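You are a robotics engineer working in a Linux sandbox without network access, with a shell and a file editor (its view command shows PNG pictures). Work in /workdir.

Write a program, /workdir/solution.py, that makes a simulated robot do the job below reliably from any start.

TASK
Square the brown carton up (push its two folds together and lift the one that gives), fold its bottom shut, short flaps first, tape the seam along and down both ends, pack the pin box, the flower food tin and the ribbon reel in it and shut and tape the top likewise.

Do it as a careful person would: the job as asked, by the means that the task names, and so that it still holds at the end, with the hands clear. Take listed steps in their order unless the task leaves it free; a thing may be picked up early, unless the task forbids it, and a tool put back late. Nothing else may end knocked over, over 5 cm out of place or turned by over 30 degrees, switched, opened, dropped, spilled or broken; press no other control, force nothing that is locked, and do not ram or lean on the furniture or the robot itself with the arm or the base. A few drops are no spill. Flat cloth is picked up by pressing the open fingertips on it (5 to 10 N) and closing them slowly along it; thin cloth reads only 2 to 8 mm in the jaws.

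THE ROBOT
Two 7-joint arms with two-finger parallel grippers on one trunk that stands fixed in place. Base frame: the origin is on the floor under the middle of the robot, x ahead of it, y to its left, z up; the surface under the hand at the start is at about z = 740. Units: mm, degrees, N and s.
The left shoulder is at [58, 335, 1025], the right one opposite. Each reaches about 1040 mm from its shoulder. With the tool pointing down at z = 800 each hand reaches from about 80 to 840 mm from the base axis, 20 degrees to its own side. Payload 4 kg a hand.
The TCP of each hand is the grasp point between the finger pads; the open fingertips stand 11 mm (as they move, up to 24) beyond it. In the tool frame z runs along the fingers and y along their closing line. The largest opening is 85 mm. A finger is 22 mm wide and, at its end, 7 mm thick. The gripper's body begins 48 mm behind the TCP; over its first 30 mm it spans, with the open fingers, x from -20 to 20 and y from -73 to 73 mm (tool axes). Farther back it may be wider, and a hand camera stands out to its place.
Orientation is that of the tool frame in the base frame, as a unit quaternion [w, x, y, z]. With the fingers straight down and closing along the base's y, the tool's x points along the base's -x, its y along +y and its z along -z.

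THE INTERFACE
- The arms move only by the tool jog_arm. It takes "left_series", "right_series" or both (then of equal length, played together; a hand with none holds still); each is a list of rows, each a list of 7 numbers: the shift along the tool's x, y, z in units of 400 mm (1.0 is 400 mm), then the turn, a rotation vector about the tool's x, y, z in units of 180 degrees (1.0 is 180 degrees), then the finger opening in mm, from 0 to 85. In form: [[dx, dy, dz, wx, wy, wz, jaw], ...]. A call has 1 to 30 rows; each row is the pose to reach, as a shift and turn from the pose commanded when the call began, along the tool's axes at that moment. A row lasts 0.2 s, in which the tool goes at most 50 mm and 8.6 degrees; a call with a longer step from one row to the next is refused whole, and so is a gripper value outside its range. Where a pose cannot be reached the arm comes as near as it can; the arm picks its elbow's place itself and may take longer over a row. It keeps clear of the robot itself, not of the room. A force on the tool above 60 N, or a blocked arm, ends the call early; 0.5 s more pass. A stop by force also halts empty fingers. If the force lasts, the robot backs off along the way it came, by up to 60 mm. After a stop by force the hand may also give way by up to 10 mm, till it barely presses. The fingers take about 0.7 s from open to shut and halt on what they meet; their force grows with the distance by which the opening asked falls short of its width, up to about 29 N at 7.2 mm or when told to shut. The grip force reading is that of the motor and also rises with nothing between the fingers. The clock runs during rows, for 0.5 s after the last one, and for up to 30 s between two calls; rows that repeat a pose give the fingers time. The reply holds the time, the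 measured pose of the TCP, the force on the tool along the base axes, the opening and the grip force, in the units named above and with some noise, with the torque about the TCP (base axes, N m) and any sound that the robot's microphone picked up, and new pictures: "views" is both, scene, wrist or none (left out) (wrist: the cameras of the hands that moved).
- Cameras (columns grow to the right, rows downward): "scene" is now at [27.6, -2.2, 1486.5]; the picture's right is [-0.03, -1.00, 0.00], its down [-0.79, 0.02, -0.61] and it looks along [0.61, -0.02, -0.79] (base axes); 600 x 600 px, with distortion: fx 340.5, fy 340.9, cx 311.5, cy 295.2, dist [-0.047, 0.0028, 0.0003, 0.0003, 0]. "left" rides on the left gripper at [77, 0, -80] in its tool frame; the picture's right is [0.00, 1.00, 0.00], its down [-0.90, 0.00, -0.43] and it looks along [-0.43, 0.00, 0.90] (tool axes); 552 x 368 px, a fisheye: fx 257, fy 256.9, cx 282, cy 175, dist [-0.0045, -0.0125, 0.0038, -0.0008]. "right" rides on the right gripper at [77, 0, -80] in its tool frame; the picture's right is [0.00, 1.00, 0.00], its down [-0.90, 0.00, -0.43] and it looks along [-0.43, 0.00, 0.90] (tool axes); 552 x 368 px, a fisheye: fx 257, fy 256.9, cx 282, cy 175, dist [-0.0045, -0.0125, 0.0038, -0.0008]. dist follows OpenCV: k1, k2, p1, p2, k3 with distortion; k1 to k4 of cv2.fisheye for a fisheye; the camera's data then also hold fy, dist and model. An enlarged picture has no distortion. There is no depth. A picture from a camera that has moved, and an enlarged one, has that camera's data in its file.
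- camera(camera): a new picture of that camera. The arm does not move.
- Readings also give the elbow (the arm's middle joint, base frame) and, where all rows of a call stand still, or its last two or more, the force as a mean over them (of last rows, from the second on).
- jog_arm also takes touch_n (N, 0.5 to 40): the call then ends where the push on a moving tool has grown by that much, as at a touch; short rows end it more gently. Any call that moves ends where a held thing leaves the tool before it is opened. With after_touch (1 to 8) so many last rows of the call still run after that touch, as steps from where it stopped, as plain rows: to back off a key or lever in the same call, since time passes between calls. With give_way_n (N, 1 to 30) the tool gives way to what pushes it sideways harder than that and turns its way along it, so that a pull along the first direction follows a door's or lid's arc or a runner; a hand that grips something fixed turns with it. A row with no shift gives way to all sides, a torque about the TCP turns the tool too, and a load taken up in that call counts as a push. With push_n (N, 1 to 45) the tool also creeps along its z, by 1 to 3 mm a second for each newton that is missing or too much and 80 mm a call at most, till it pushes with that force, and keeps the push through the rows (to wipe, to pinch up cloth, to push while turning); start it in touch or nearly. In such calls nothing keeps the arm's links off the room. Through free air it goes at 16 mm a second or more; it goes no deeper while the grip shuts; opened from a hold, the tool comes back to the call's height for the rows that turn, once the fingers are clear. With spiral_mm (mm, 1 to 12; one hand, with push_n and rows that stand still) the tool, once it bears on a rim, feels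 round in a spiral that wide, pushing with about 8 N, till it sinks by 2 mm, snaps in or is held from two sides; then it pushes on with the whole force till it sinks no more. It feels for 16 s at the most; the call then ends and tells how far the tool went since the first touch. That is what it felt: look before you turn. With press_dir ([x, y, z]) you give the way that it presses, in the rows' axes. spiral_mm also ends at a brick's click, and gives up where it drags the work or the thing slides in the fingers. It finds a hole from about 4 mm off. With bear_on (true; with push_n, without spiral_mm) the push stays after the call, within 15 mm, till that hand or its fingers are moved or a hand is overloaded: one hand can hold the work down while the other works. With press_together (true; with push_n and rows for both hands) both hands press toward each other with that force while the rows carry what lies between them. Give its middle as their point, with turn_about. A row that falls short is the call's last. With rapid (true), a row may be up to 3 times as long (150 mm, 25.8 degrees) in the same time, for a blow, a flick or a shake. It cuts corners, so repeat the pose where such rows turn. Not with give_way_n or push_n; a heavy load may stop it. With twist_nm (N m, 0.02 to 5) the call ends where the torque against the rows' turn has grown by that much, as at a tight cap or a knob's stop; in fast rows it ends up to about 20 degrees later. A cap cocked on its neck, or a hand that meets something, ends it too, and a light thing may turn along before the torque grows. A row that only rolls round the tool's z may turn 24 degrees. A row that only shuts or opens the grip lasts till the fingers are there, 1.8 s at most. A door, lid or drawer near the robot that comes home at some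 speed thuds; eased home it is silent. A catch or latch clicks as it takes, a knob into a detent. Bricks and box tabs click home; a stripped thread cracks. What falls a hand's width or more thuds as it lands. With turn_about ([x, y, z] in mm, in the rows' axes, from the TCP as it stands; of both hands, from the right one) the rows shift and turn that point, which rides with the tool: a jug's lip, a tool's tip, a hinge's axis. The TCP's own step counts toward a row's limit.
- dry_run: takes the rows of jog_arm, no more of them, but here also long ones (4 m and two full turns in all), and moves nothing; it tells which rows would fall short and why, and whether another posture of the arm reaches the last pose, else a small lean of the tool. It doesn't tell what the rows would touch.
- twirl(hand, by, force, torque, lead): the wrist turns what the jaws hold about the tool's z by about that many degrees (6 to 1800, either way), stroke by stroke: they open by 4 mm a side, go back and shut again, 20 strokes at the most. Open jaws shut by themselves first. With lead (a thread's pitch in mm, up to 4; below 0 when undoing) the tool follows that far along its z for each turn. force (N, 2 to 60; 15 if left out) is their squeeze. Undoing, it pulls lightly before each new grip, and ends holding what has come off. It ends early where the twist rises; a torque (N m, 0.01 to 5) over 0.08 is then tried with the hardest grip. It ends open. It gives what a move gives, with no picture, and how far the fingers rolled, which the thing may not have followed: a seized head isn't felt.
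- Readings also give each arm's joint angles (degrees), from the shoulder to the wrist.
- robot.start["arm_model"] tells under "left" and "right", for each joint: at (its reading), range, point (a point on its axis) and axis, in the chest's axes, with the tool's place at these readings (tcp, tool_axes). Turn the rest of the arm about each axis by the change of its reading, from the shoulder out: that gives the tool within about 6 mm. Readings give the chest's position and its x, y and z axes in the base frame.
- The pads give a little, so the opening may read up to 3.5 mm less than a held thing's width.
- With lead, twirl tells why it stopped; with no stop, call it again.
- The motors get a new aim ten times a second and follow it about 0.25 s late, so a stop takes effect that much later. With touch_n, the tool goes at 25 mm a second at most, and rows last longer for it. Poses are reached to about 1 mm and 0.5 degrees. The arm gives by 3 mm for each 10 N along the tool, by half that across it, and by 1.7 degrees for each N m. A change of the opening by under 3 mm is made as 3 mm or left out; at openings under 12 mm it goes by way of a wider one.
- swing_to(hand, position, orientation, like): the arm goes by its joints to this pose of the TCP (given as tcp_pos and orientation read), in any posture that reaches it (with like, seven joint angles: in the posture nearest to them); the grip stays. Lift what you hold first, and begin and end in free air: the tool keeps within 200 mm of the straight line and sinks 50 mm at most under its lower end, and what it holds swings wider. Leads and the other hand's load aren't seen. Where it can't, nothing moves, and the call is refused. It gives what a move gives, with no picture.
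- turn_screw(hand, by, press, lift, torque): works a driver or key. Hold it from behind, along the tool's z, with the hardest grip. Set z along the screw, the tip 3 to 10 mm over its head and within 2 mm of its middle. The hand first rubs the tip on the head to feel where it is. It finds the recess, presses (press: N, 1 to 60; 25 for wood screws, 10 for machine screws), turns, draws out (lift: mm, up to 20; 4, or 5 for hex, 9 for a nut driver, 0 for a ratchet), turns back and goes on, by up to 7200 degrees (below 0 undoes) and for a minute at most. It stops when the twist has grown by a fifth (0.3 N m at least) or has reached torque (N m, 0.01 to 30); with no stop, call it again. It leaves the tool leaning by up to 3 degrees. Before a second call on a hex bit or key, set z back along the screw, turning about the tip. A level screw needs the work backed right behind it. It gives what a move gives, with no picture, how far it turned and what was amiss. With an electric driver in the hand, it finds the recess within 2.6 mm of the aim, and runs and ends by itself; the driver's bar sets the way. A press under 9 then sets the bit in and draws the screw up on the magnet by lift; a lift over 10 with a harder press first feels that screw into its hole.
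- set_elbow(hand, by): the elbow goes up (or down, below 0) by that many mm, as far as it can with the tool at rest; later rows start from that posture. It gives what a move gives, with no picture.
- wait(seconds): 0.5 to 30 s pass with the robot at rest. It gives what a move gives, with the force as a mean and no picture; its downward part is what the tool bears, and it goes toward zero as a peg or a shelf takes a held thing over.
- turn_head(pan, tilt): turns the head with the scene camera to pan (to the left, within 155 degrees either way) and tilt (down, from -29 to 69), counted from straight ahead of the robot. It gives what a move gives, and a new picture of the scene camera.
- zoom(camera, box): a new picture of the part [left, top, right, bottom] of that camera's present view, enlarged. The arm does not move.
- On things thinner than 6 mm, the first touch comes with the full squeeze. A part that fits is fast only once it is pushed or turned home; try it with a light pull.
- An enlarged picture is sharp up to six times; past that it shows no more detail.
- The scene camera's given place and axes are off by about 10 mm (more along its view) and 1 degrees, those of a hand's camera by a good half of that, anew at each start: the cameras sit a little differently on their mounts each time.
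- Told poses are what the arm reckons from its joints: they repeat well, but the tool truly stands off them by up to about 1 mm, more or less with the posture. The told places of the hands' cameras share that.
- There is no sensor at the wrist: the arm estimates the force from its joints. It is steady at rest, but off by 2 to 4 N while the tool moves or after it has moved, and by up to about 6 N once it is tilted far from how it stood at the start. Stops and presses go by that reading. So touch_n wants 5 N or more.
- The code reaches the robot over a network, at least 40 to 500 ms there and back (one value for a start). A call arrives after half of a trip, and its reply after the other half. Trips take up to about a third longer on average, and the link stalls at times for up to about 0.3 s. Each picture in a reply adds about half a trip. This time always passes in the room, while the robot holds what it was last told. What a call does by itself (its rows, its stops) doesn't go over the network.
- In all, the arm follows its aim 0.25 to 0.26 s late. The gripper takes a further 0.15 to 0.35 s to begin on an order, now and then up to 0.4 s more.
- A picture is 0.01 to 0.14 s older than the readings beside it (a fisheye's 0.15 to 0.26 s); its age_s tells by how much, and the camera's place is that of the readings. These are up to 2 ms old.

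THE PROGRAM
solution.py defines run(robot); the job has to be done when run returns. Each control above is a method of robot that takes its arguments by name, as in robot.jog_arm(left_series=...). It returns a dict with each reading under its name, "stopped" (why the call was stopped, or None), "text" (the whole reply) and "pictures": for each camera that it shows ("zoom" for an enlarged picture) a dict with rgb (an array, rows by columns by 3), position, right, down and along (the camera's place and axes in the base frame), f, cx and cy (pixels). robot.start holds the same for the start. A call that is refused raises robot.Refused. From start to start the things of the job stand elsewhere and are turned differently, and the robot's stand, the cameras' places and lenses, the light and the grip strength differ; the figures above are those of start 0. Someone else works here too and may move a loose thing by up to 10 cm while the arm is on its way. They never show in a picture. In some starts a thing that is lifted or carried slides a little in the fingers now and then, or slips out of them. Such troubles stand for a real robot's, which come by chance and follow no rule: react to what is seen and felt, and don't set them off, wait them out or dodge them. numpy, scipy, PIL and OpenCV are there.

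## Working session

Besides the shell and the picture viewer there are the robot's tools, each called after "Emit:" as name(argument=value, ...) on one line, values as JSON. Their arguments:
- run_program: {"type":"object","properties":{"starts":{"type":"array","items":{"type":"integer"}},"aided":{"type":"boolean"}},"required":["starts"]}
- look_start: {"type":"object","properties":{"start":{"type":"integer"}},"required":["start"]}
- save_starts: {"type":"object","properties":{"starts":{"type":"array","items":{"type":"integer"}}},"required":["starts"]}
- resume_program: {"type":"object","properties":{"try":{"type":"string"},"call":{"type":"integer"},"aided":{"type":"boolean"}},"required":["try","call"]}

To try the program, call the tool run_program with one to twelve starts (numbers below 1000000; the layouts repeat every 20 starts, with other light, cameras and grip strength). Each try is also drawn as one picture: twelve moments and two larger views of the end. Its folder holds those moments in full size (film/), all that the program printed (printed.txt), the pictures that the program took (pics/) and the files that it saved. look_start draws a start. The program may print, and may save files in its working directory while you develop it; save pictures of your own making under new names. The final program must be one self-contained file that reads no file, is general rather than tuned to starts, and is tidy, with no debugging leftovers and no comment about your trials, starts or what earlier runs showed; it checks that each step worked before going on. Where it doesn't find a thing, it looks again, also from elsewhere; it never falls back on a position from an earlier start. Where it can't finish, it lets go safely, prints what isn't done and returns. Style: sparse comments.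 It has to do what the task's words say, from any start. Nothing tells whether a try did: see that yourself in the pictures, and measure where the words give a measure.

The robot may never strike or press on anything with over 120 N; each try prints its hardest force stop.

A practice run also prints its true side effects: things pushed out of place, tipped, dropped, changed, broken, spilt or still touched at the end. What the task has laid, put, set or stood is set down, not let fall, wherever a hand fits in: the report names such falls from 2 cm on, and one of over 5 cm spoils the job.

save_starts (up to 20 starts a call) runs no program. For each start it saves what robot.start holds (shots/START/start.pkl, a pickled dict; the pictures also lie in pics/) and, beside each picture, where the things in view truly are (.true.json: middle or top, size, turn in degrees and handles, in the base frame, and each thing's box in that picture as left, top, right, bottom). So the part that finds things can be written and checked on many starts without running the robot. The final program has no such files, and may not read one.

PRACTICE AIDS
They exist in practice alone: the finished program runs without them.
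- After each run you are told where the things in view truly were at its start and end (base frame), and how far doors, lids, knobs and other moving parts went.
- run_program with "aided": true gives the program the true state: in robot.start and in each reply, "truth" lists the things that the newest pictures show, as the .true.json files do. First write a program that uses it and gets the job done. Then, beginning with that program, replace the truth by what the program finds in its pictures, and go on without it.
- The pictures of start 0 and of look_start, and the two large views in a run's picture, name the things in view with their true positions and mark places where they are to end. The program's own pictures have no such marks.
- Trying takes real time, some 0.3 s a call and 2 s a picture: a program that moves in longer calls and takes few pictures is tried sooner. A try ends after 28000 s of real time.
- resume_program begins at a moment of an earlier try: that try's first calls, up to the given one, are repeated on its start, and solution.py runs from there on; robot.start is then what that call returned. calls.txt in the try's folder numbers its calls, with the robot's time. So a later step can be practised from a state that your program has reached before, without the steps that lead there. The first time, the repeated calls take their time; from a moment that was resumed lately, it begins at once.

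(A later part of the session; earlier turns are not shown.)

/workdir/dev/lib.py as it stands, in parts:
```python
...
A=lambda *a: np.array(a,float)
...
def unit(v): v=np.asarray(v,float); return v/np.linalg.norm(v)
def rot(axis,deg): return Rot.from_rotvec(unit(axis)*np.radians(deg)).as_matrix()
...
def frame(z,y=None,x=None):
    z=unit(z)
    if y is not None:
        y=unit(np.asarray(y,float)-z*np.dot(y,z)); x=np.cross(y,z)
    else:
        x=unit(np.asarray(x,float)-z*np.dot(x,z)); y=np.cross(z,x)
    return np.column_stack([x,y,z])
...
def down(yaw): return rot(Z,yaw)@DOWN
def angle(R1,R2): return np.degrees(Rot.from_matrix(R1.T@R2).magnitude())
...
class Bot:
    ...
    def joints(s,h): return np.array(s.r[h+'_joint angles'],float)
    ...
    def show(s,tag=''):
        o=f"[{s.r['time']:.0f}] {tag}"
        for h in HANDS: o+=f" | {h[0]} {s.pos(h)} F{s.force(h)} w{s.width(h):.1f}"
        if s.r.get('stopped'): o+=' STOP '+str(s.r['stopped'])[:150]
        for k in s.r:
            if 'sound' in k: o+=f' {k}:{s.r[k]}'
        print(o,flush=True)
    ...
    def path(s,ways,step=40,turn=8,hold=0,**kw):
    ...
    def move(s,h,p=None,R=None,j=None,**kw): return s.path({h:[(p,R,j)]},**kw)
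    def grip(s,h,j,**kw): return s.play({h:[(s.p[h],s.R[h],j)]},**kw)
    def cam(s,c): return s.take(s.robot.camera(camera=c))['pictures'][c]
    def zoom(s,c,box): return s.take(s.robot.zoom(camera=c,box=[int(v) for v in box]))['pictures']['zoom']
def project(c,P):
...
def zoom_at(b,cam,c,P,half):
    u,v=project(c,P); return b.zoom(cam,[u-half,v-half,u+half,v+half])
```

Emit:
run_program(starts=[0])

```text
start 0: the program ran to its end; ended at 6 s after 6 calls; force stops 0; side effects: none; picture: runs/003_start0/film.png
truly, at the start (base frame, mm): brown carton middle [439.0, -25.0, 742.0], turned -52.0 degrees; pin box middle [419.0, 228.0, 754.0], turned 4.0 degrees; brown carton inside top [404.0, -52.0, 813.0], turned -52.0 degrees; flower food tin middle [679.0, 79.0, 760.0], turned 15.0 degrees; ribbon reel middle [563.0, 179.0, 755.0], turned -91.0 degrees; brown carton back wall middle [525.0, -135.0, 751.0], turned to 178.0 degrees (shut 90.0, open 0.0); brown carton back bottom flap middle [457.0, -188.0, 751.0], turned to 0.0 degrees (shut 90.0, open 0.0); brown carton back top flap middle [593.0, -81.0, 751.0], turned to 0.0 degrees (shut 90.0, open 0.0); brown carton front bottom flap middle [371.0, -78.0, 742.0], turned to 0.0 degrees (shut 90.0, open 0.0); brown carton left bottom flap middle [355.0, -52.0, 748.0], turned to 0.0 degrees (shut 90.0, open 0.0); brown carton left wall middle [420.0, -1.0, 748.0], turned to 2.0 degrees (shut 90.0, open 0.0); brown carton left top flap middle [485.0, 50.0, 748.0], turned to 0.0 degrees (shut 90.0, open 0.0); red tape gun middle [548.0, -420.0, 769.0], turned 3.0 degrees; brown carton front top flap middle [507.0, 29.0, 742.0], turned to 0.0 degrees (shut 90.0, open 0.0); carton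 leaflet middle [883.0, -95.0, 873.0], turned -89.0 degrees
truly, at the end (base frame, mm): brown carton middle [439.0, -25.0, 742.0], turned -52.0 degrees; pin box middle [419.0, 228.0, 754.0], turned 4.0 degrees; brown carton inside top [404.0, -52.0, 813.0], turned -52.0 degrees; flower food tin middle [679.0, 79.0, 760.0], turned 15.0 degrees; ribbon reel middle [563.0, 179.0, 755.0], turned -91.0 degrees; red tape gun middle [548.0, -420.0, 769.0], turned 3.0 degrees; red rose middle [624.0, -615.0, 754.0], turned -63.0 degrees; brown carton right bottom flap middle [479.0, -209.0, 744.0], turned to -0.0 degrees (shut 90.0, open 0.0); brown carton right wall middle [544.0, -159.0, 744.0], turned to 2.0 degrees (shut 90.0, open 0.0); brown carton back bottom flap middle [457.0, -188.0, 751.0], turned to 0.0 degrees (shut 90.0, open 0.0); brown carton back wall middle [525.0, -135.0, 751.0], turned to 178.0 degrees (shut 90.0, open 0.0); brown carton right top flap middle [609.0, -107.0, 744.0], turned to -0.0 degrees (shut 90.0, open 0.0); red rose middle [624.0, -695.0, 754.0], turned -63.0 degrees; square dish middle [432.0, -660.0, 755.0], turned -90.0 degrees; orange napkin middle [424.0, -663.0, 760.0], its own corners [[451.0, -688.0, 745.0], [498.0, -729.0, 751.0], [360.0, -686.0, 753.0], [357.0, -595.0, 744.0]], 16% lying open; brown carton back top flap middle [593.0, -81.0, 751.0], turned to 0.0 degrees (shut 90.0, open 0.0)
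truly, parts that move: brown carton back wall turns from 90 (shut) to 0 (open) degrees: 178 at the start, 178 to 178 on the way, 178 at the end; brown carton back bottom flap turns from 90 (shut) to 0 (open) degrees: 0 at the start, 0 to 0 on the way, 0 at the end; brown carton back top flap turns from 90 (shut) to 0 (open) degrees: 0 at the start, 0 to 0 on the way, 0 at the end; brown carton front bottom flap turns from 90 (shut) to 0 (open) degrees: 0 at the start, 0 to 0 on the way, 0 at the end; brown carton left bottom flap turns from 90 (shut) to 0 (open) degrees: 0 at the start, 0 to 0 on the way, 0 at the end; brown carton left wall turns from 90 (shut) to 0 (open) degrees: 2 at the start, 2 to 2 on the way, 2 at the end; brown carton left top flap turns from 90 (shut) to 0 (open) degrees: 0 at the start, 0 to 0 on the way, 0 at the end; brown carton front top flap turns from 90 (shut) to 0 (open) degrees: 0 at the start, 0 to 0 on the way, 0 at the end
time: 2.1
left_tcp_pos: [450.0, 349.8, 1099.9]
left_orientation: [0.002, -0.001, 1.0, -0.001]
left_contact_force: [-0.4, -0.5, 1.9]
left_moment: [0.13, 0.08, 0.12]
left_gripper_width: 85.2
left_gripper_force: 0.0
left_joint angles: [-50.1, 22.8, -69.9, 83.3, 21.3, 88.4, 161.2]
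left_elbow: [153.9, 456.8, 1415.0]
right_tcp_pos: [399.8, -399.9, 1100.5]
right_orientation: [0.002, -0.001, 1.0, 0.001]
right_contact_force: [-1.4, -0.4, 1.2]
right_moment: [-0.02, 0.07, -0.08]
right_gripper_width: 85.2
right_gripper_force: 0.1
right_joint angles: [-69.8, 15.3, -73.9, 90.2, 14.7, 85.5, 175.4]
right_elbow: [87.0, -432.1, 1431.9]
left joints allow a turn about the tool's z of: [50.0, -360.0]
right joints allow a turn about the tool's z of: [360.0, -50.0]
chest position: [0.1, -0.1, 1025.0]
chest axes: [[1.0, 0.0, 0.0], [0.0, 1.0, 0.0], [0.0, 0.0, 1.0]]
head pan, tilt: [-1.5, 52.6]
['stopped', 'text', 'time', 'left_tcp_pos', 'left_orientation', 'left_contact_force', 'left_moment', 'left_gripper_width', 'left_gripper_force', 'left_joint angles', 'left_elbow', 'right_tcp_pos', 'right_orientation', 'right_contact_force', 'right_moment', 'right_gripper_width', 'right_gripper_force', 'right_joint angles', 'right_elbow', "left joints allow a turn about the tool's z of", "right joints allow a turn about the tool's z of", 'chest position', 'chest axes', 'head pan, tilt', 'pictures']
{'position': array([  27.6,   -2.2, 1486.4]), 'right': array([-0., -1.,  0.]), 'down': array([-0.8,  0. , -0.6]), 'along': array([ 0.6, -0. , -0.8]), 'f': 1341.9, 'cx': 225.7, 'cy': 719.4, 'age_s': 0.034} (600, 600, 3)
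```

```bash
cd /workdir/runs/003_start0; ls . pics film; cat calls.txt | cut -c1-200; cat > /workdir/dev/mont.py <<'E'
import sys,cv2,numpy as np
def mont(files,cols,w,out='/workdir/m.png',label=True):
    ims=[]
    for f in files:
        im=cv2.imread(f) if isinstance(f,str) else f
        im=cv2.resize(im,(w,int(im.shape[0]*w/im.shape[1])),interpolation=cv2.INTER_AREA if im.shape[1]>w else cv2.INTER_CUBIC)
        if label and isinstance(f,str): cv2.putText(im,f.split('/')[-1][:-4],(3,13),0,.45,(0,255,255),1)
        ims.append(im)
    rows=[]
    for i in range(0,len(ims),cols):
        r=ims[i:i+cols]; H=max(x.shape[0] for x in r)
        r=[np.pad(x,((0,H-x.shape[0]),(0,0),(0,0))) for x in r]; r+=[np.zeros_like(r[0])]*(cols-len(r))
        rows.append(np.hstack(r))
    cv2.imwrite(out,np.vstack(rows))
if __name__=='__main__': mont(sys.argv[3:],int(sys.argv[1]),int(sys.argv[2]))
E
python3 /workdir/dev/mont.py 2 600 pics/*zoom*.png pics/*right.png
```

```text
.:
calls.txt
film
film.png
pics
printed.txt
solution.py

film:
00_0s.png
01_0s.png
02_0s.png
03_2s.png
04_2s.png
05_2s.png
06_2s.png
07_2s.png
08_2s.png
09_6s.png
10_6s.png
11_6s.png

pics:
000_left.json
000_left.png
000_right.json
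000_right.png
000_scene.json
000_scene.png
001_scene.json
001_scene.png
002_zoom.json
002_zoom.png
003_right.json
003_right.png
004_zoom.json
004_zoom.png
006_zoom.json
006_zoom.png
1 2.1 s jog_arm
2 2.2 s zoom
3 4.4 s jog_arm
4 4.5 s zoom
5 5.6 s jog_arm
6 5.7 s zoom
```

View /workdir/m.png

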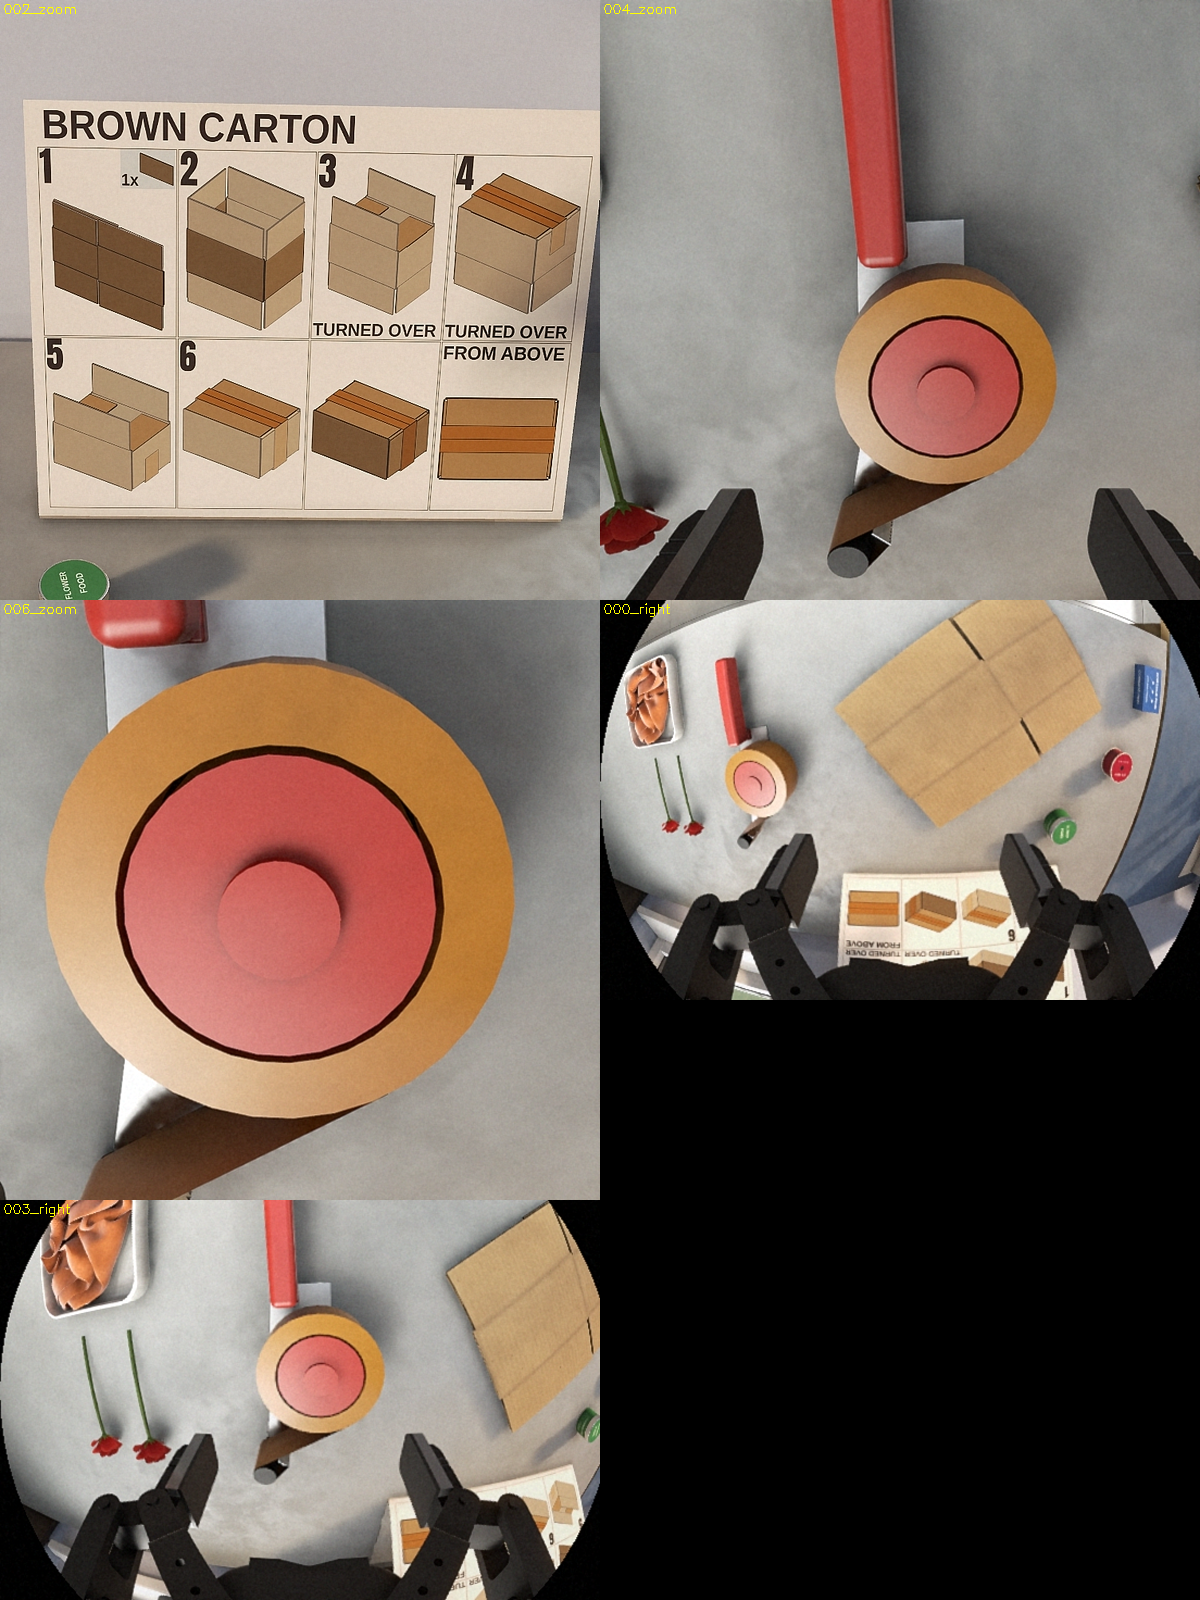

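View /workdir/runs/003_start0/film.png

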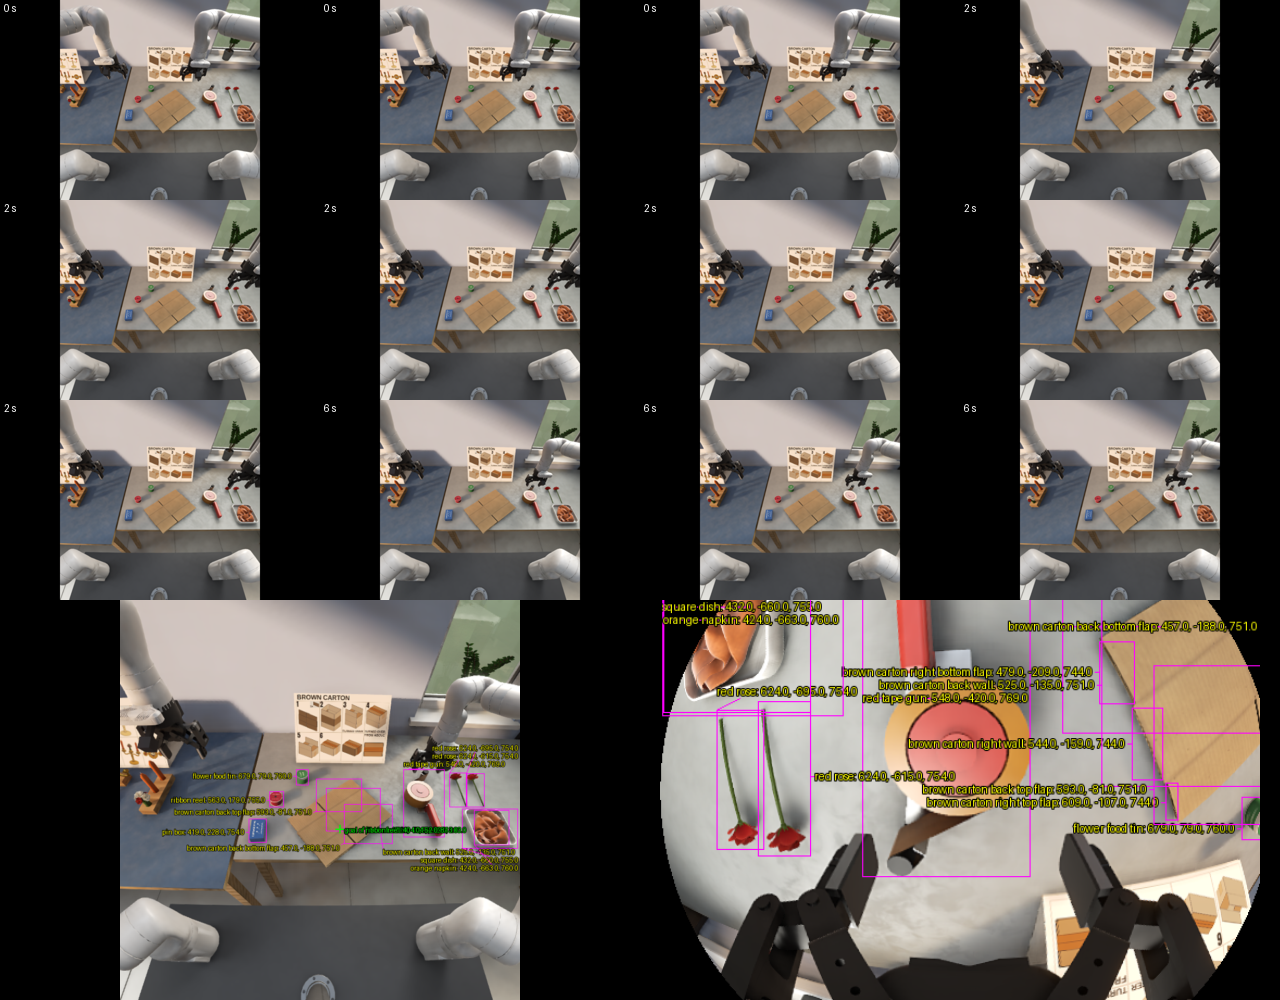

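```bash
cd /workdir; python3 -c "
import cv2;print(cv2.imread('runs/003_start0/film/11_6s.png').shape)
import json
for s in range(20):
    for c in ['scene','right']:
        t=json.load(open(f'shots/{s}/pics/000_{c}.true.json'))
        for o in t['things']:
            if 'gun' in o['name'] and s<4 and c=='scene': print(o)
"
```

```text
(400, 640, 3)
{'name': 'red tape gun', 'centre': [548.0, -420.0, 769.0], 'size': [307.0, 125.0, 58.0], 'yaw': 3.0, 'tilt': 0, 'foot_top_z': [740.0, 798.0], 'handles': [[455.0, -442.0, 769.0]], 'box': [425, 254, 486, 355]}
{'name': 'red tape gun', 'centre': [583.0, -467.0, 769.0], 'size': [307.0, 125.0, 58.0], 'yaw': 24.0, 'tilt': 0, 'foot_top_z': [740.0, 798.0], 'handles': [[505.0, -521.0, 769.0]], 'box': [411, 175, 487, 259]}
{'name': 'red tape gun', 'centre': [536.0, -480.0, 769.0], 'size': [307.0, 125.0, 58.0], 'yaw': 8.0, 'tilt': 0, 'foot_top_z': [740.0, 798.0], 'handles': [[445.0, -511.0, 769.0]], 'box': [388, 226, 456, 310]}
{'name': 'red tape gun', 'centre': [676.0, -522.0, 769.0], 'size': [307.0, 125.0, 58.0], 'yaw': -1.0, 'tilt': 0, 'foot_top_z': [740.0, 798.0], 'handles': [[582.0, -538.0, 769.0]], 'box': [403, 218, 458, 294]}
```

```bash
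cd /workdir; cat > solution.py <<'E'
import sys; sys.path.insert(0,'/workdir/dev')
from lib import *
def run(robot):
    b=Bot(robot)
    b.path({'left':[(A(450,350,1100),)],'right':[(A(490,-440,900),down(3))]})
    b.move('right',A(490,-440,770),j=60)
    b.grip('right',0,views='wrist'); b.show('grip')
    b.move('right',A(490,-440,950),hold=3); b.show('lift'); print(b.r['right_moment'])
    b.move('right',A(450,-200,1100),down(90),hold=2); b.show()
    c=b.cam('scene'); 
    def shot():
        tip=b.p['right']+b.R['right']@A(-175,0,0)
        zoom_at(b,'scene',c,tip,55)
    shot()
    for a in (-45,-90):
        b.move('right',A(450,-200,1100),rot(Y,a)@down(90),hold=2); b.show(); shot()
    for a in (45,):
        b.move('right',A(450,-200,1100),rot(Y,a)@down(90),hold=2); b.show(); shot()
    b.move('right',A(420,-200,1100),rot(Y,-38)@down(90),hold=2); b.show(); 
    zoom_at(b,'scene',c,b.p['right']+b.R['right']@A(-60,0,0),130)
    b.move('right',A(600,-100,1000),down(170),hold=2); b.show(); shot()
E
```

```text
(no output)
```

Emit:
run_program(starts=[0])

```text
start 0: the program ran to its end; ended at 23 s after 17 calls; force stops 0; side effects: tape gun is still touched; picture: runs/004_start0/film.png
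truly, at the start (base frame, mm): brown carton middle [439.0, -25.0, 742.0], turned -52.0 degrees; pin box middle [419.0, 228.0, 754.0], turned 4.0 degrees; brown carton inside top [404.0, -52.0, 813.0], turned -52.0 degrees; flower food tin middle [679.0, 79.0, 760.0], turned 15.0 degrees; ribbon reel middle [563.0, 179.0, 755.0], turned -91.0 degrees; brown carton back wall middle [525.0, -135.0, 751.0], turned to 178.0 degrees (shut 90.0, open 0.0); brown carton back bottom flap middle [457.0, -188.0, 751.0], turned to 0.0 degrees (shut 90.0, open 0.0); brown carton back top flap middle [593.0, -81.0, 751.0], turned to 0.0 degrees (shut 90.0, open 0.0); brown carton front bottom flap middle [371.0, -78.0, 742.0], turned to 0.0 degrees (shut 90.0, open 0.0); brown carton left bottom flap middle [355.0, -52.0, 748.0], turned to 0.0 degrees (shut 90.0, open 0.0); brown carton left wall middle [420.0, -1.0, 748.0], turned to 2.0 degrees (shut 90.0, open 0.0); brown carton left top flap middle [485.0, 50.0, 748.0], turned to 0.0 degrees (shut 90.0, open 0.0); red tape gun middle [548.0, -420.0, 769.0], turned 3.0 degrees; brown carton front top flap middle [507.0, 29.0, 742.0], turned to 0.0 degrees (shut 90.0, open 0.0); carton leaflet middle [883.0, -95.0, 873.0], turned -89.0 degrees
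truly, at the end (base frame, mm): brown carton middle [439.0, -25.0, 742.0], turned -52.0 degrees; pin box middle [419.0, 228.0, 754.0], turned 4.0 degrees; brown carton inside top [404.0, -52.0, 813.0], turned -52.0 degrees; flower food tin middle [679.0, 79.0, 760.0], turned 15.0 degrees; ribbon reel middle [563.0, 179.0, 755.0], turned -91.0 degrees; red tape gun middle [567.0, -209.0, 1006.0], turned 50.0 degrees; brown carton back bottom flap middle [457.0, -188.0, 751.0], turned to 0.0 degrees (shut 90.0, open 0.0); brown carton back wall middle [525.0, -135.0, 751.0], turned to 178.0 degrees (shut 90.0, open 0.0); brown carton back top flap middle [593.0, -81.0, 751.0], turned to 0.0 degrees (shut 90.0, open 0.0); brown carton front bottom flap middle [371.0, -78.0, 742.0], turned to 0.0 degrees (shut 90.0, open 0.0); brown carton left bottom flap middle [355.0, -52.0, 748.0], turned to 0.0 degrees (shut 90.0, open 0.0); brown carton left wall middle [420.0, -1.0, 748.0], turned to 2.0 degrees (shut 90.0, open 0.0); brown carton front top flap middle [507.0, 29.0, 742.0], turned to 0.0 degrees (shut 90.0, open 0.0); carton leaflet middle [883.0, -95.0, 873.0], turned -89.0 degrees; brown carton left top flap middle [485.0, 50.0, 748.0], turned to 0.0 degrees (shut 90.0, open 0.0); taped posy middle [519.0, 676.0, 795.0], turned 90.0 degrees
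truly, parts that move: brown carton back wall turns from 90 (shut) to 0 (open) degrees: 178 at the start, 178 to 178 on the way, 178 at the end; brown carton back bottom flap turns from 90 (shut) to 0 (open) degrees: 0 at the start, 0 to 0 on the way, 0 at the end; brown carton back top flap turns from 90 (shut) to 0 (open) degrees: 0 at the start, 0 to 0 on the way, 0 at the end; brown carton front bottom flap turns from 90 (shut) to 0 (open) degrees: 0 at the start, 0 to 0 on the way, 0 at the end; brown carton left bottom flap turns from 90 (shut) to 0 (open) degrees: 0 at the start, 0 to 0 on the way, 0 at the end; brown carton left wall turns from 90 (shut) to 0 (open) degrees: 2 at the start, 2 to 2 on the way, 2 at the end; brown carton left top flap turns from 90 (shut) to 0 (open) degrees: 0 at the start, 0 to 0 on the way, 0 at the end; brown carton front top flap turns from 90 (shut) to 0 (open) degrees: 0 at the start, 0 to 0 on the way, 0 at the end
[5] grip | l [ 449.9  349.7 1099.6] F[ 1.5 -0.3  1.7] w85.2 | r [ 489.4 -439.7  769.8] F[-2.  -1.9  5.2] w22.1
[7] lift | l [ 450.   349.6 1099.6] F[ 1.4 -0.1  2. ] w85.2 | r [ 489.6 -440.1  950.3] F[-2.4 -1.7 -3. ] w22.1
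[0.16, 0.1, -0.02]
[10]  | l [ 449.9  349.8 1099.6] F[0.8 1.  2.6] w85.2 | r [ 459.6 -261.5 1061.4] F[-2.5 -4.5 -3.4] w22.1
[12]  | l [ 450.   349.7 1099.6] F[-0.2  0.1  2.4] w85.2 | r [ 459.1 -261.5 1061.4] F[-2.7 -1.4 -1.8] w22.1
[14]  | l [ 450.   349.8 1099.6] F[-0.9  0.   2.3] w85.2 | r [ 460.5 -260.4 1061.1] F[-2.3 -2.4 -4.6] w22.1
[17]  | l [ 450.1  349.7 1099.6] F[-0.5 -1.1  2.1] w85.2 | r [ 459.3 -259.6 1060.8] F[-0.8 -3.8 -4.4] w22.1
[20]  | l [ 450.   349.7 1099.6] F[-0.5 -0.2  1.3] w85.2 | r [ 440.1 -248.8 1041. ] F[-0.9 -2.9 -3.3] w22.1
[23]  | l [ 450.   349.6 1099.5] F[ 0.3 -1.1  0.9] w85.2 | r [ 547.8 -243.4 1065.2] F[-1.5 -3.2 -3.8] w22.1
```

```bash
cd /workdir/runs/004_start0; python3 /workdir/dev/mont.py 3 500 pics/*zoom*.png
```

```text
(no output)
```

View /workdir/m.png

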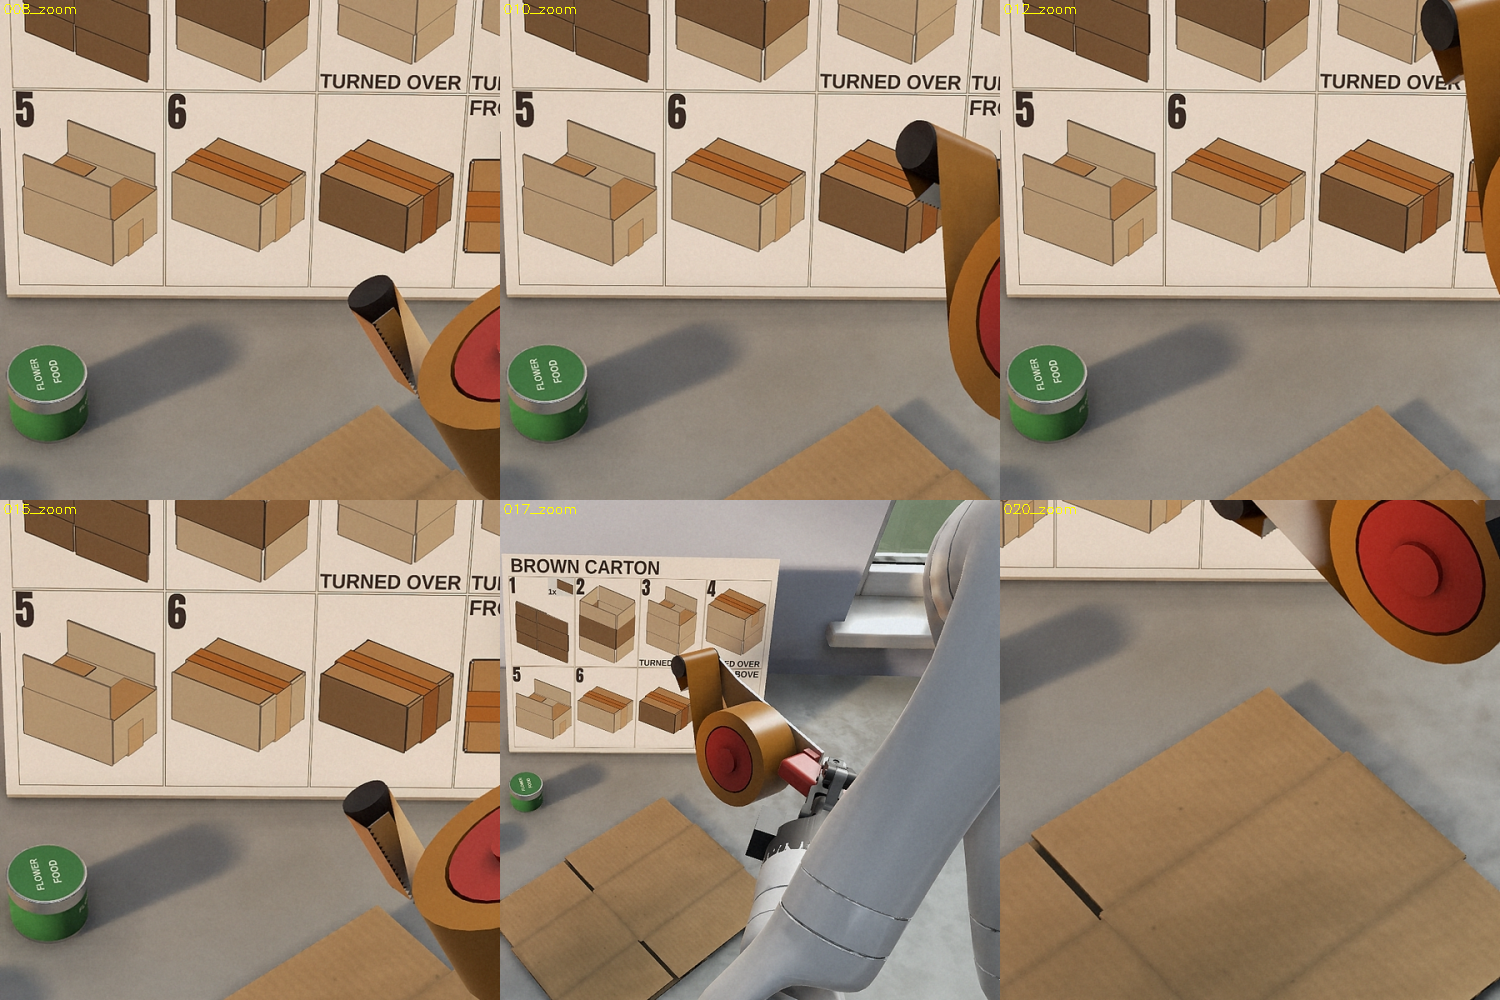

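```bash
cd /workdir; cat >> dev/lib.py <<'E'
def load(path):
    c=json.load(open(path[:-4]+'.json'))
    for k in ('position','right','down','along','dist'):
        if k in c: c[k]=np.array(c[k],float)
    c['rgb']=cv2.imread(path)[:,:,::-1].copy(); return c
def rectify(c,o,u,v,nu,nv,res):
    a=(np.arange(int(nu/res))+.5)*res; bb=(np.arange(int(nv/res))+.5)*res
    P=o+a[None,:,None]*u+bb[:,None,None]*v
    m=project(c,P).astype(np.float32)
    m[(P-c['position'])@c['along']<1]=-10
    return cv2.remap(c['rgb'],m[...,0],m[...,1],cv2.INTER_LINEAR)
def gridded(c,o,u,v,a0,a1,b0,b1,res,g=10):
    im=rectify(c,o+a0*u+b0*v,u,v,a1-a0,b1-b0,res)[:,:,::-1].copy(); ov=im.copy()
    for a in range(int(np.ceil(a0/g))*g,int(a1),g):
        x=int((a-a0)/res); cv2.line(ov,(x,0),(x,im.shape[0]),(255,255,0),1); cv2.putText(im,str(a),(x+1,10),0,.35,(0,0,255),1); cv2.putText(ov,str(a),(x+1,10),0,.35,(0,0,255),1)
    for a in range(int(np.ceil(b0/g))*g,int(b1),g):
        y=int((a-b0)/res); cv2.line(ov,(0,y),(im.shape[1],y),(255,255,0),1); cv2.putText(im,str(a),(0,y-1),0,.35,(0,0,255),1); cv2.putText(ov,str(a),(0,y-1),0,.35,(0,0,255),1)
    return cv2.addWeighted(im,.75,ov,.25,0)
CAM_P=A(77,0,-80); CAM_R=np.column_stack([A(0,1,0),unit(A(-.9025,0,-.4307)),unit(A(-.4307,0,.9025))])
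def cam_pose(pos,target,tooly):
    Rc=frame(np.asarray(target)-pos,x=tooly); R=Rc@CAM_R.T
    return pos-R@CAM_P,R
class Arm:
    def __init__(s,m,chest=A(0,0,1025)):
        s.at=np.array(m['at']); s.lim=np.array(m['range']); s.pt=np.array(m['point'])+chest
        s.ax=np.array([unit(a) for a in m['axis']]); s.tcp=np.array(m['tcp'])+chest
        u,_,vt=np.linalg.svd(np.array(m['tool_axes']).T); s.R0=u@vt
    def fk(s,q):
        Rs=Rot.from_rotvec(s.ax*np.radians(q-s.at)[:,None]).as_matrix()
        R=np.eye(3); t=np.zeros(3); pts=[]; axs=[]
        for i in range(7):
            pts.append(R@s.pt[i]+t); axs.append(R@s.ax[i])
            t=t+R@(s.pt[i]-Rs[i]@s.pt[i]); R=R@Rs[i]
        return R@s.tcp+t,R@s.R0,np.array(pts),np.array(axs)
    def ik(s,p,R,q,n=30,center=0.0):
        q=np.array(q,float)
        for _ in range(n):
            p0,R0,pts,axs=s.fk(q)
            e=np.r_[(p-p0)/300,Rot.from_matrix(R@R0.T).as_rotvec()]
            if np.linalg.norm(e)<1e-3 and not center: break
            J=np.vstack([np.cross(axs,p0-pts).T/300,axs.T])
            Ji=J.T@np.linalg.inv(J@J.T+1e-3*np.eye(6))
            d=Ji@e
            if center:
                mid=s.lim.mean(1); half=(s.lim[:,1]-s.lim[:,0])/2
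                d+=center*(np.eye(7)-Ji@J)@(-((q-mid)/half)**5)
            d=np.degrees(d); d*=min(1,15/max(1e-9,abs(d).max()))
            q=np.clip(q+d,s.lim[:,0],s.lim[:,1])
        p0,R0,_,_=s.fk(q)
        return q,np.linalg.norm(p-p0)+3*angle(R,R0)
E
cat > solution.py <<'E'
import sys; sys.path.insert(0,'/workdir/dev')
from lib import *
def run(robot):
    b=Bot(robot)
    def look(pos,tg,ty,fov=100):
        p,R=cam_pose(pos,tg,ty); b.move('right',p,R,hold=2); b.show(); print(b.joints('right'))
        b.zoom('right',[282-fov,175-fov,282+fov,175+fov])
    b.path({'left':[(A(450,350,1100),)],'right':[(A(600,-440,1000),down(0))]})
    look(A(550,-420,1200),A(550,-420,740),Y,110)
    look(A(680,-430,940),A(680,-430,740),Y,90)
    look(A(480,-440,960),A(480,-440,740),Y,110)
    b.move('right',A(600,-350,1000),down(-60))
    look(A(690,-300,900),A(680,-430,770),rot(Z,-90)@Y,90)
    look(A(580,-200,950),A(560,-430,770),rot(Z,-90)@Y,150)
    b.move('right',A(600,-450,1000),down(-150))
    b.move('right',A(600,-500,1000),down(-260))
    look(A(640,-580,900),A(600,-430,770),rot(Z,-270)@Y,150)
E
```

```text
(no output)
```

Emit:
run_program(starts=[0])

```text
start 0: the program ran to its end; ended at 23 s after 16 calls; force stops 0; side effects: none; picture: runs/005_start0/film.png
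truly, at the start (base frame, mm): brown carton middle [439.0, -25.0, 742.0], turned -52.0 degrees; pin box middle [419.0, 228.0, 754.0], turned 4.0 degrees; brown carton inside top [404.0, -52.0, 813.0], turned -52.0 degrees; flower food tin middle [679.0, 79.0, 760.0], turned 15.0 degrees; ribbon reel middle [563.0, 179.0, 755.0], turned -91.0 degrees; brown carton back wall middle [525.0, -135.0, 751.0], turned to 178.0 degrees (shut 90.0, open 0.0); brown carton back bottom flap middle [457.0, -188.0, 751.0], turned to 0.0 degrees (shut 90.0, open 0.0); brown carton back top flap middle [593.0, -81.0, 751.0], turned to 0.0 degrees (shut 90.0, open 0.0); brown carton front bottom flap middle [371.0, -78.0, 742.0], turned to 0.0 degrees (shut 90.0, open 0.0); brown carton left bottom flap middle [355.0, -52.0, 748.0], turned to 0.0 degrees (shut 90.0, open 0.0); brown carton left wall middle [420.0, -1.0, 748.0], turned to 2.0 degrees (shut 90.0, open 0.0); brown carton left top flap middle [485.0, 50.0, 748.0], turned to 0.0 degrees (shut 90.0, open 0.0); red tape gun middle [548.0, -420.0, 769.0], turned 3.0 degrees; brown carton front top flap middle [507.0, 29.0, 742.0], turned to 0.0 degrees (shut 90.0, open 0.0); carton leaflet middle [883.0, -95.0, 873.0], turned -89.0 degrees
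truly, at the end (base frame, mm): brown carton middle [439.0, -25.0, 742.0], turned -52.0 degrees; pin box middle [419.0, 228.0, 754.0], turned 4.0 degrees; brown carton inside top [404.0, -52.0, 813.0], turned -52.0 degrees; flower food tin middle [679.0, 79.0, 760.0], turned 15.0 degrees; ribbon reel middle [563.0, 179.0, 755.0], turned -91.0 degrees; red tape gun middle [548.0, -420.0, 769.0], turned 3.0 degrees; red rose middle [624.0, -615.0, 754.0], turned -63.0 degrees; orange napkin middle [424.0, -663.0, 760.0], its own corners [[451.0, -688.0, 745.0], [498.0, -729.0, 751.0], [360.0, -686.0, 753.0], [357.0, -595.0, 744.0]], 16% lying open; square dish middle [432.0, -660.0, 755.0], turned -90.0 degrees; red rose middle [624.0, -695.0, 754.0], turned -63.0 degrees; brown carton right bottom flap middle [479.0, -209.0, 744.0], turned to -0.0 degrees (shut 90.0, open 0.0); brown carton back bottom flap middle [457.0, -188.0, 751.0], turned to 0.0 degrees (shut 90.0, open 0.0); brown carton right wall middle [544.0, -159.0, 744.0], turned to 2.0 degrees (shut 90.0, open 0.0); brown carton back wall middle [525.0, -135.0, 751.0], turned to 178.0 degrees (shut 90.0, open 0.0); taped posy middle [519.0, 676.0, 795.0], turned 90.0 degrees
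truly, parts that move: brown carton back wall turns from 90 (shut) to 0 (open) degrees: 178 at the start, 178 to 178 on the way, 178 at the end; brown carton back bottom flap turns from 90 (shut) to 0 (open) degrees: 0 at the start, 0 to 0 on the way, 0 at the end; brown carton back top flap turns from 90 (shut) to 0 (open) degrees: 0 at the start, 0 to 0 on the way, 0 at the end; brown carton front bottom flap turns from 90 (shut) to 0 (open) degrees: 0 at the start, 0 to 0 on the way, 0 at the end; brown carton left bottom flap turns from 90 (shut) to 0 (open) degrees: 0 at the start, 0 to 0 on the way, 0 at the end; brown carton left wall turns from 90 (shut) to 0 (open) degrees: 2 at the start, 2 to 2 on the way, 2 at the end; brown carton left top flap turns from 90 (shut) to 0 (open) degrees: 0 at the start, 0 to 0 on the way, 0 at the end; brown carton front top flap turns from 90 (shut) to 0 (open) degrees: 0 at the start, 0 to 0 on the way, 0 at the end
[5]  | l [ 450.   349.5 1099.4] F[-1.  -0.2  2.6] w85.2 | r [ 590.  -427.6 1056.9] F[ 1.  -0.8  0.5] w85.2
[-21.1  52.2 -48.1  34.3  35.7 117.  175.4]
[6]  | l [ 450.   349.5 1099.5] F[-0.2  0.8  1.6] w85.2 | r [ 638.7 -430.6  988.3] F[-2.2 -2.   1.1] w85.2
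[-18.1  64.2 -61.4  24.4  53.  117.8 175.8]
[8]  | l [ 450.   349.5 1099.4] F[-0.3  0.9  0.8] w85.2 | r [ 438.6 -439.5  970.6] F[-1.1 -1.4  1.3] w85.2
[-52.1  47.  -74.6  87.3  39.5  94.2 155. ]
[13]  | l [ 450.1  349.6 1099.5] F[-0.3 -0.2  1.4] w85.2 | r [ 606.  -399.1  998. ] F[-3.2 -3.6  2.1] w85.2
[-20.6  37.  -44.1  77.8  47.3  77.6  57. ]
[15]  | l [ 450.   349.5 1099.5] F[0.2 0.  1.8] w85.2 | r [ 485.2 -304.4 1038.8] F[-2.  -2.5 -0.4] w85.2
[ -9.4  24.9 -46.7  91.2  42.9  85.9  39.8]
[22]  | l [ 450.   349.5 1099.5] F[0.9 1.5 2.7] w85.2 | r [ 540.4 -479.6  994.1] F[-1.3 -0.7  0. ] w85.2
[-39.7  38.2 -20.5  68.5  -8.   84.6 -57.2]
```

```bash
cd /workdir/runs/005_start0; python3 /workdir/dev/mont.py 3 560 pics/*zoom*.png
```

```text
(no output)
```

View /workdir/m.png

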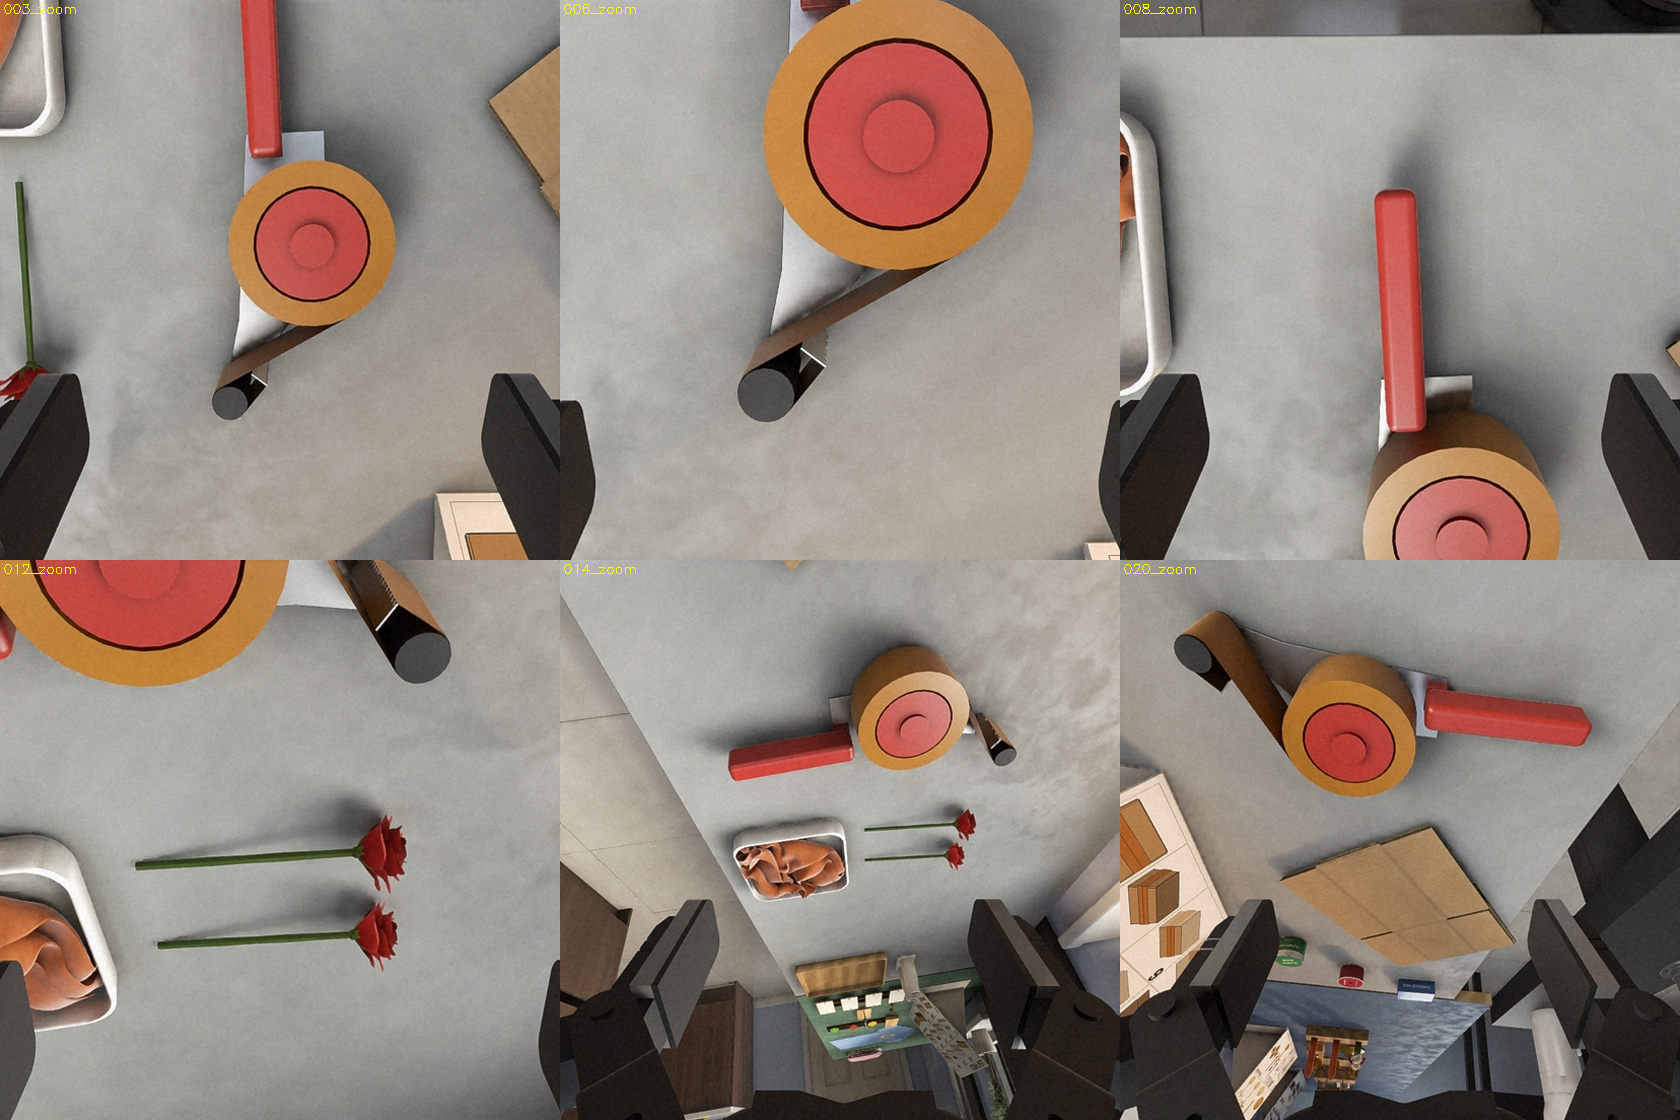

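```bash
cd /workdir/runs/005_start0; python3 - <<'E'
import sys; sys.path.insert(0,'/workdir/dev')
from lib import *
u=rot(Z,3)@X; v=-rot(Z,3)@Y
o=A(548,-420,795)
a=gridded(load('pics/003_zoom.png'),o,u,v,-60,180,-80,80,.25)
b=gridded(load('pics/006_zoom.png'),o,u,v,100,170,10,80,.11,5)
c=gridded(load('pics/012_zoom.png'),o,u,v,100,170,10,80,.11,5)
d=gridded(load('pics/008_zoom.png'),A(548,-420,785),u,v,-170,-10,-30,60,.25)
top=np.hstack([a,np.pad(d,((0,a.shape[0]-d.shape[0]),(0,0),(0,0)))])
bot=np.hstack([b,c]); bot=np.pad(bot,((0,0),(0,top.shape[1]-bot.shape[1]),(0,0)))
cv2.imwrite('/workdir/m.png',np.vstack([top,bot]))
E
```

```text
(no output)
```

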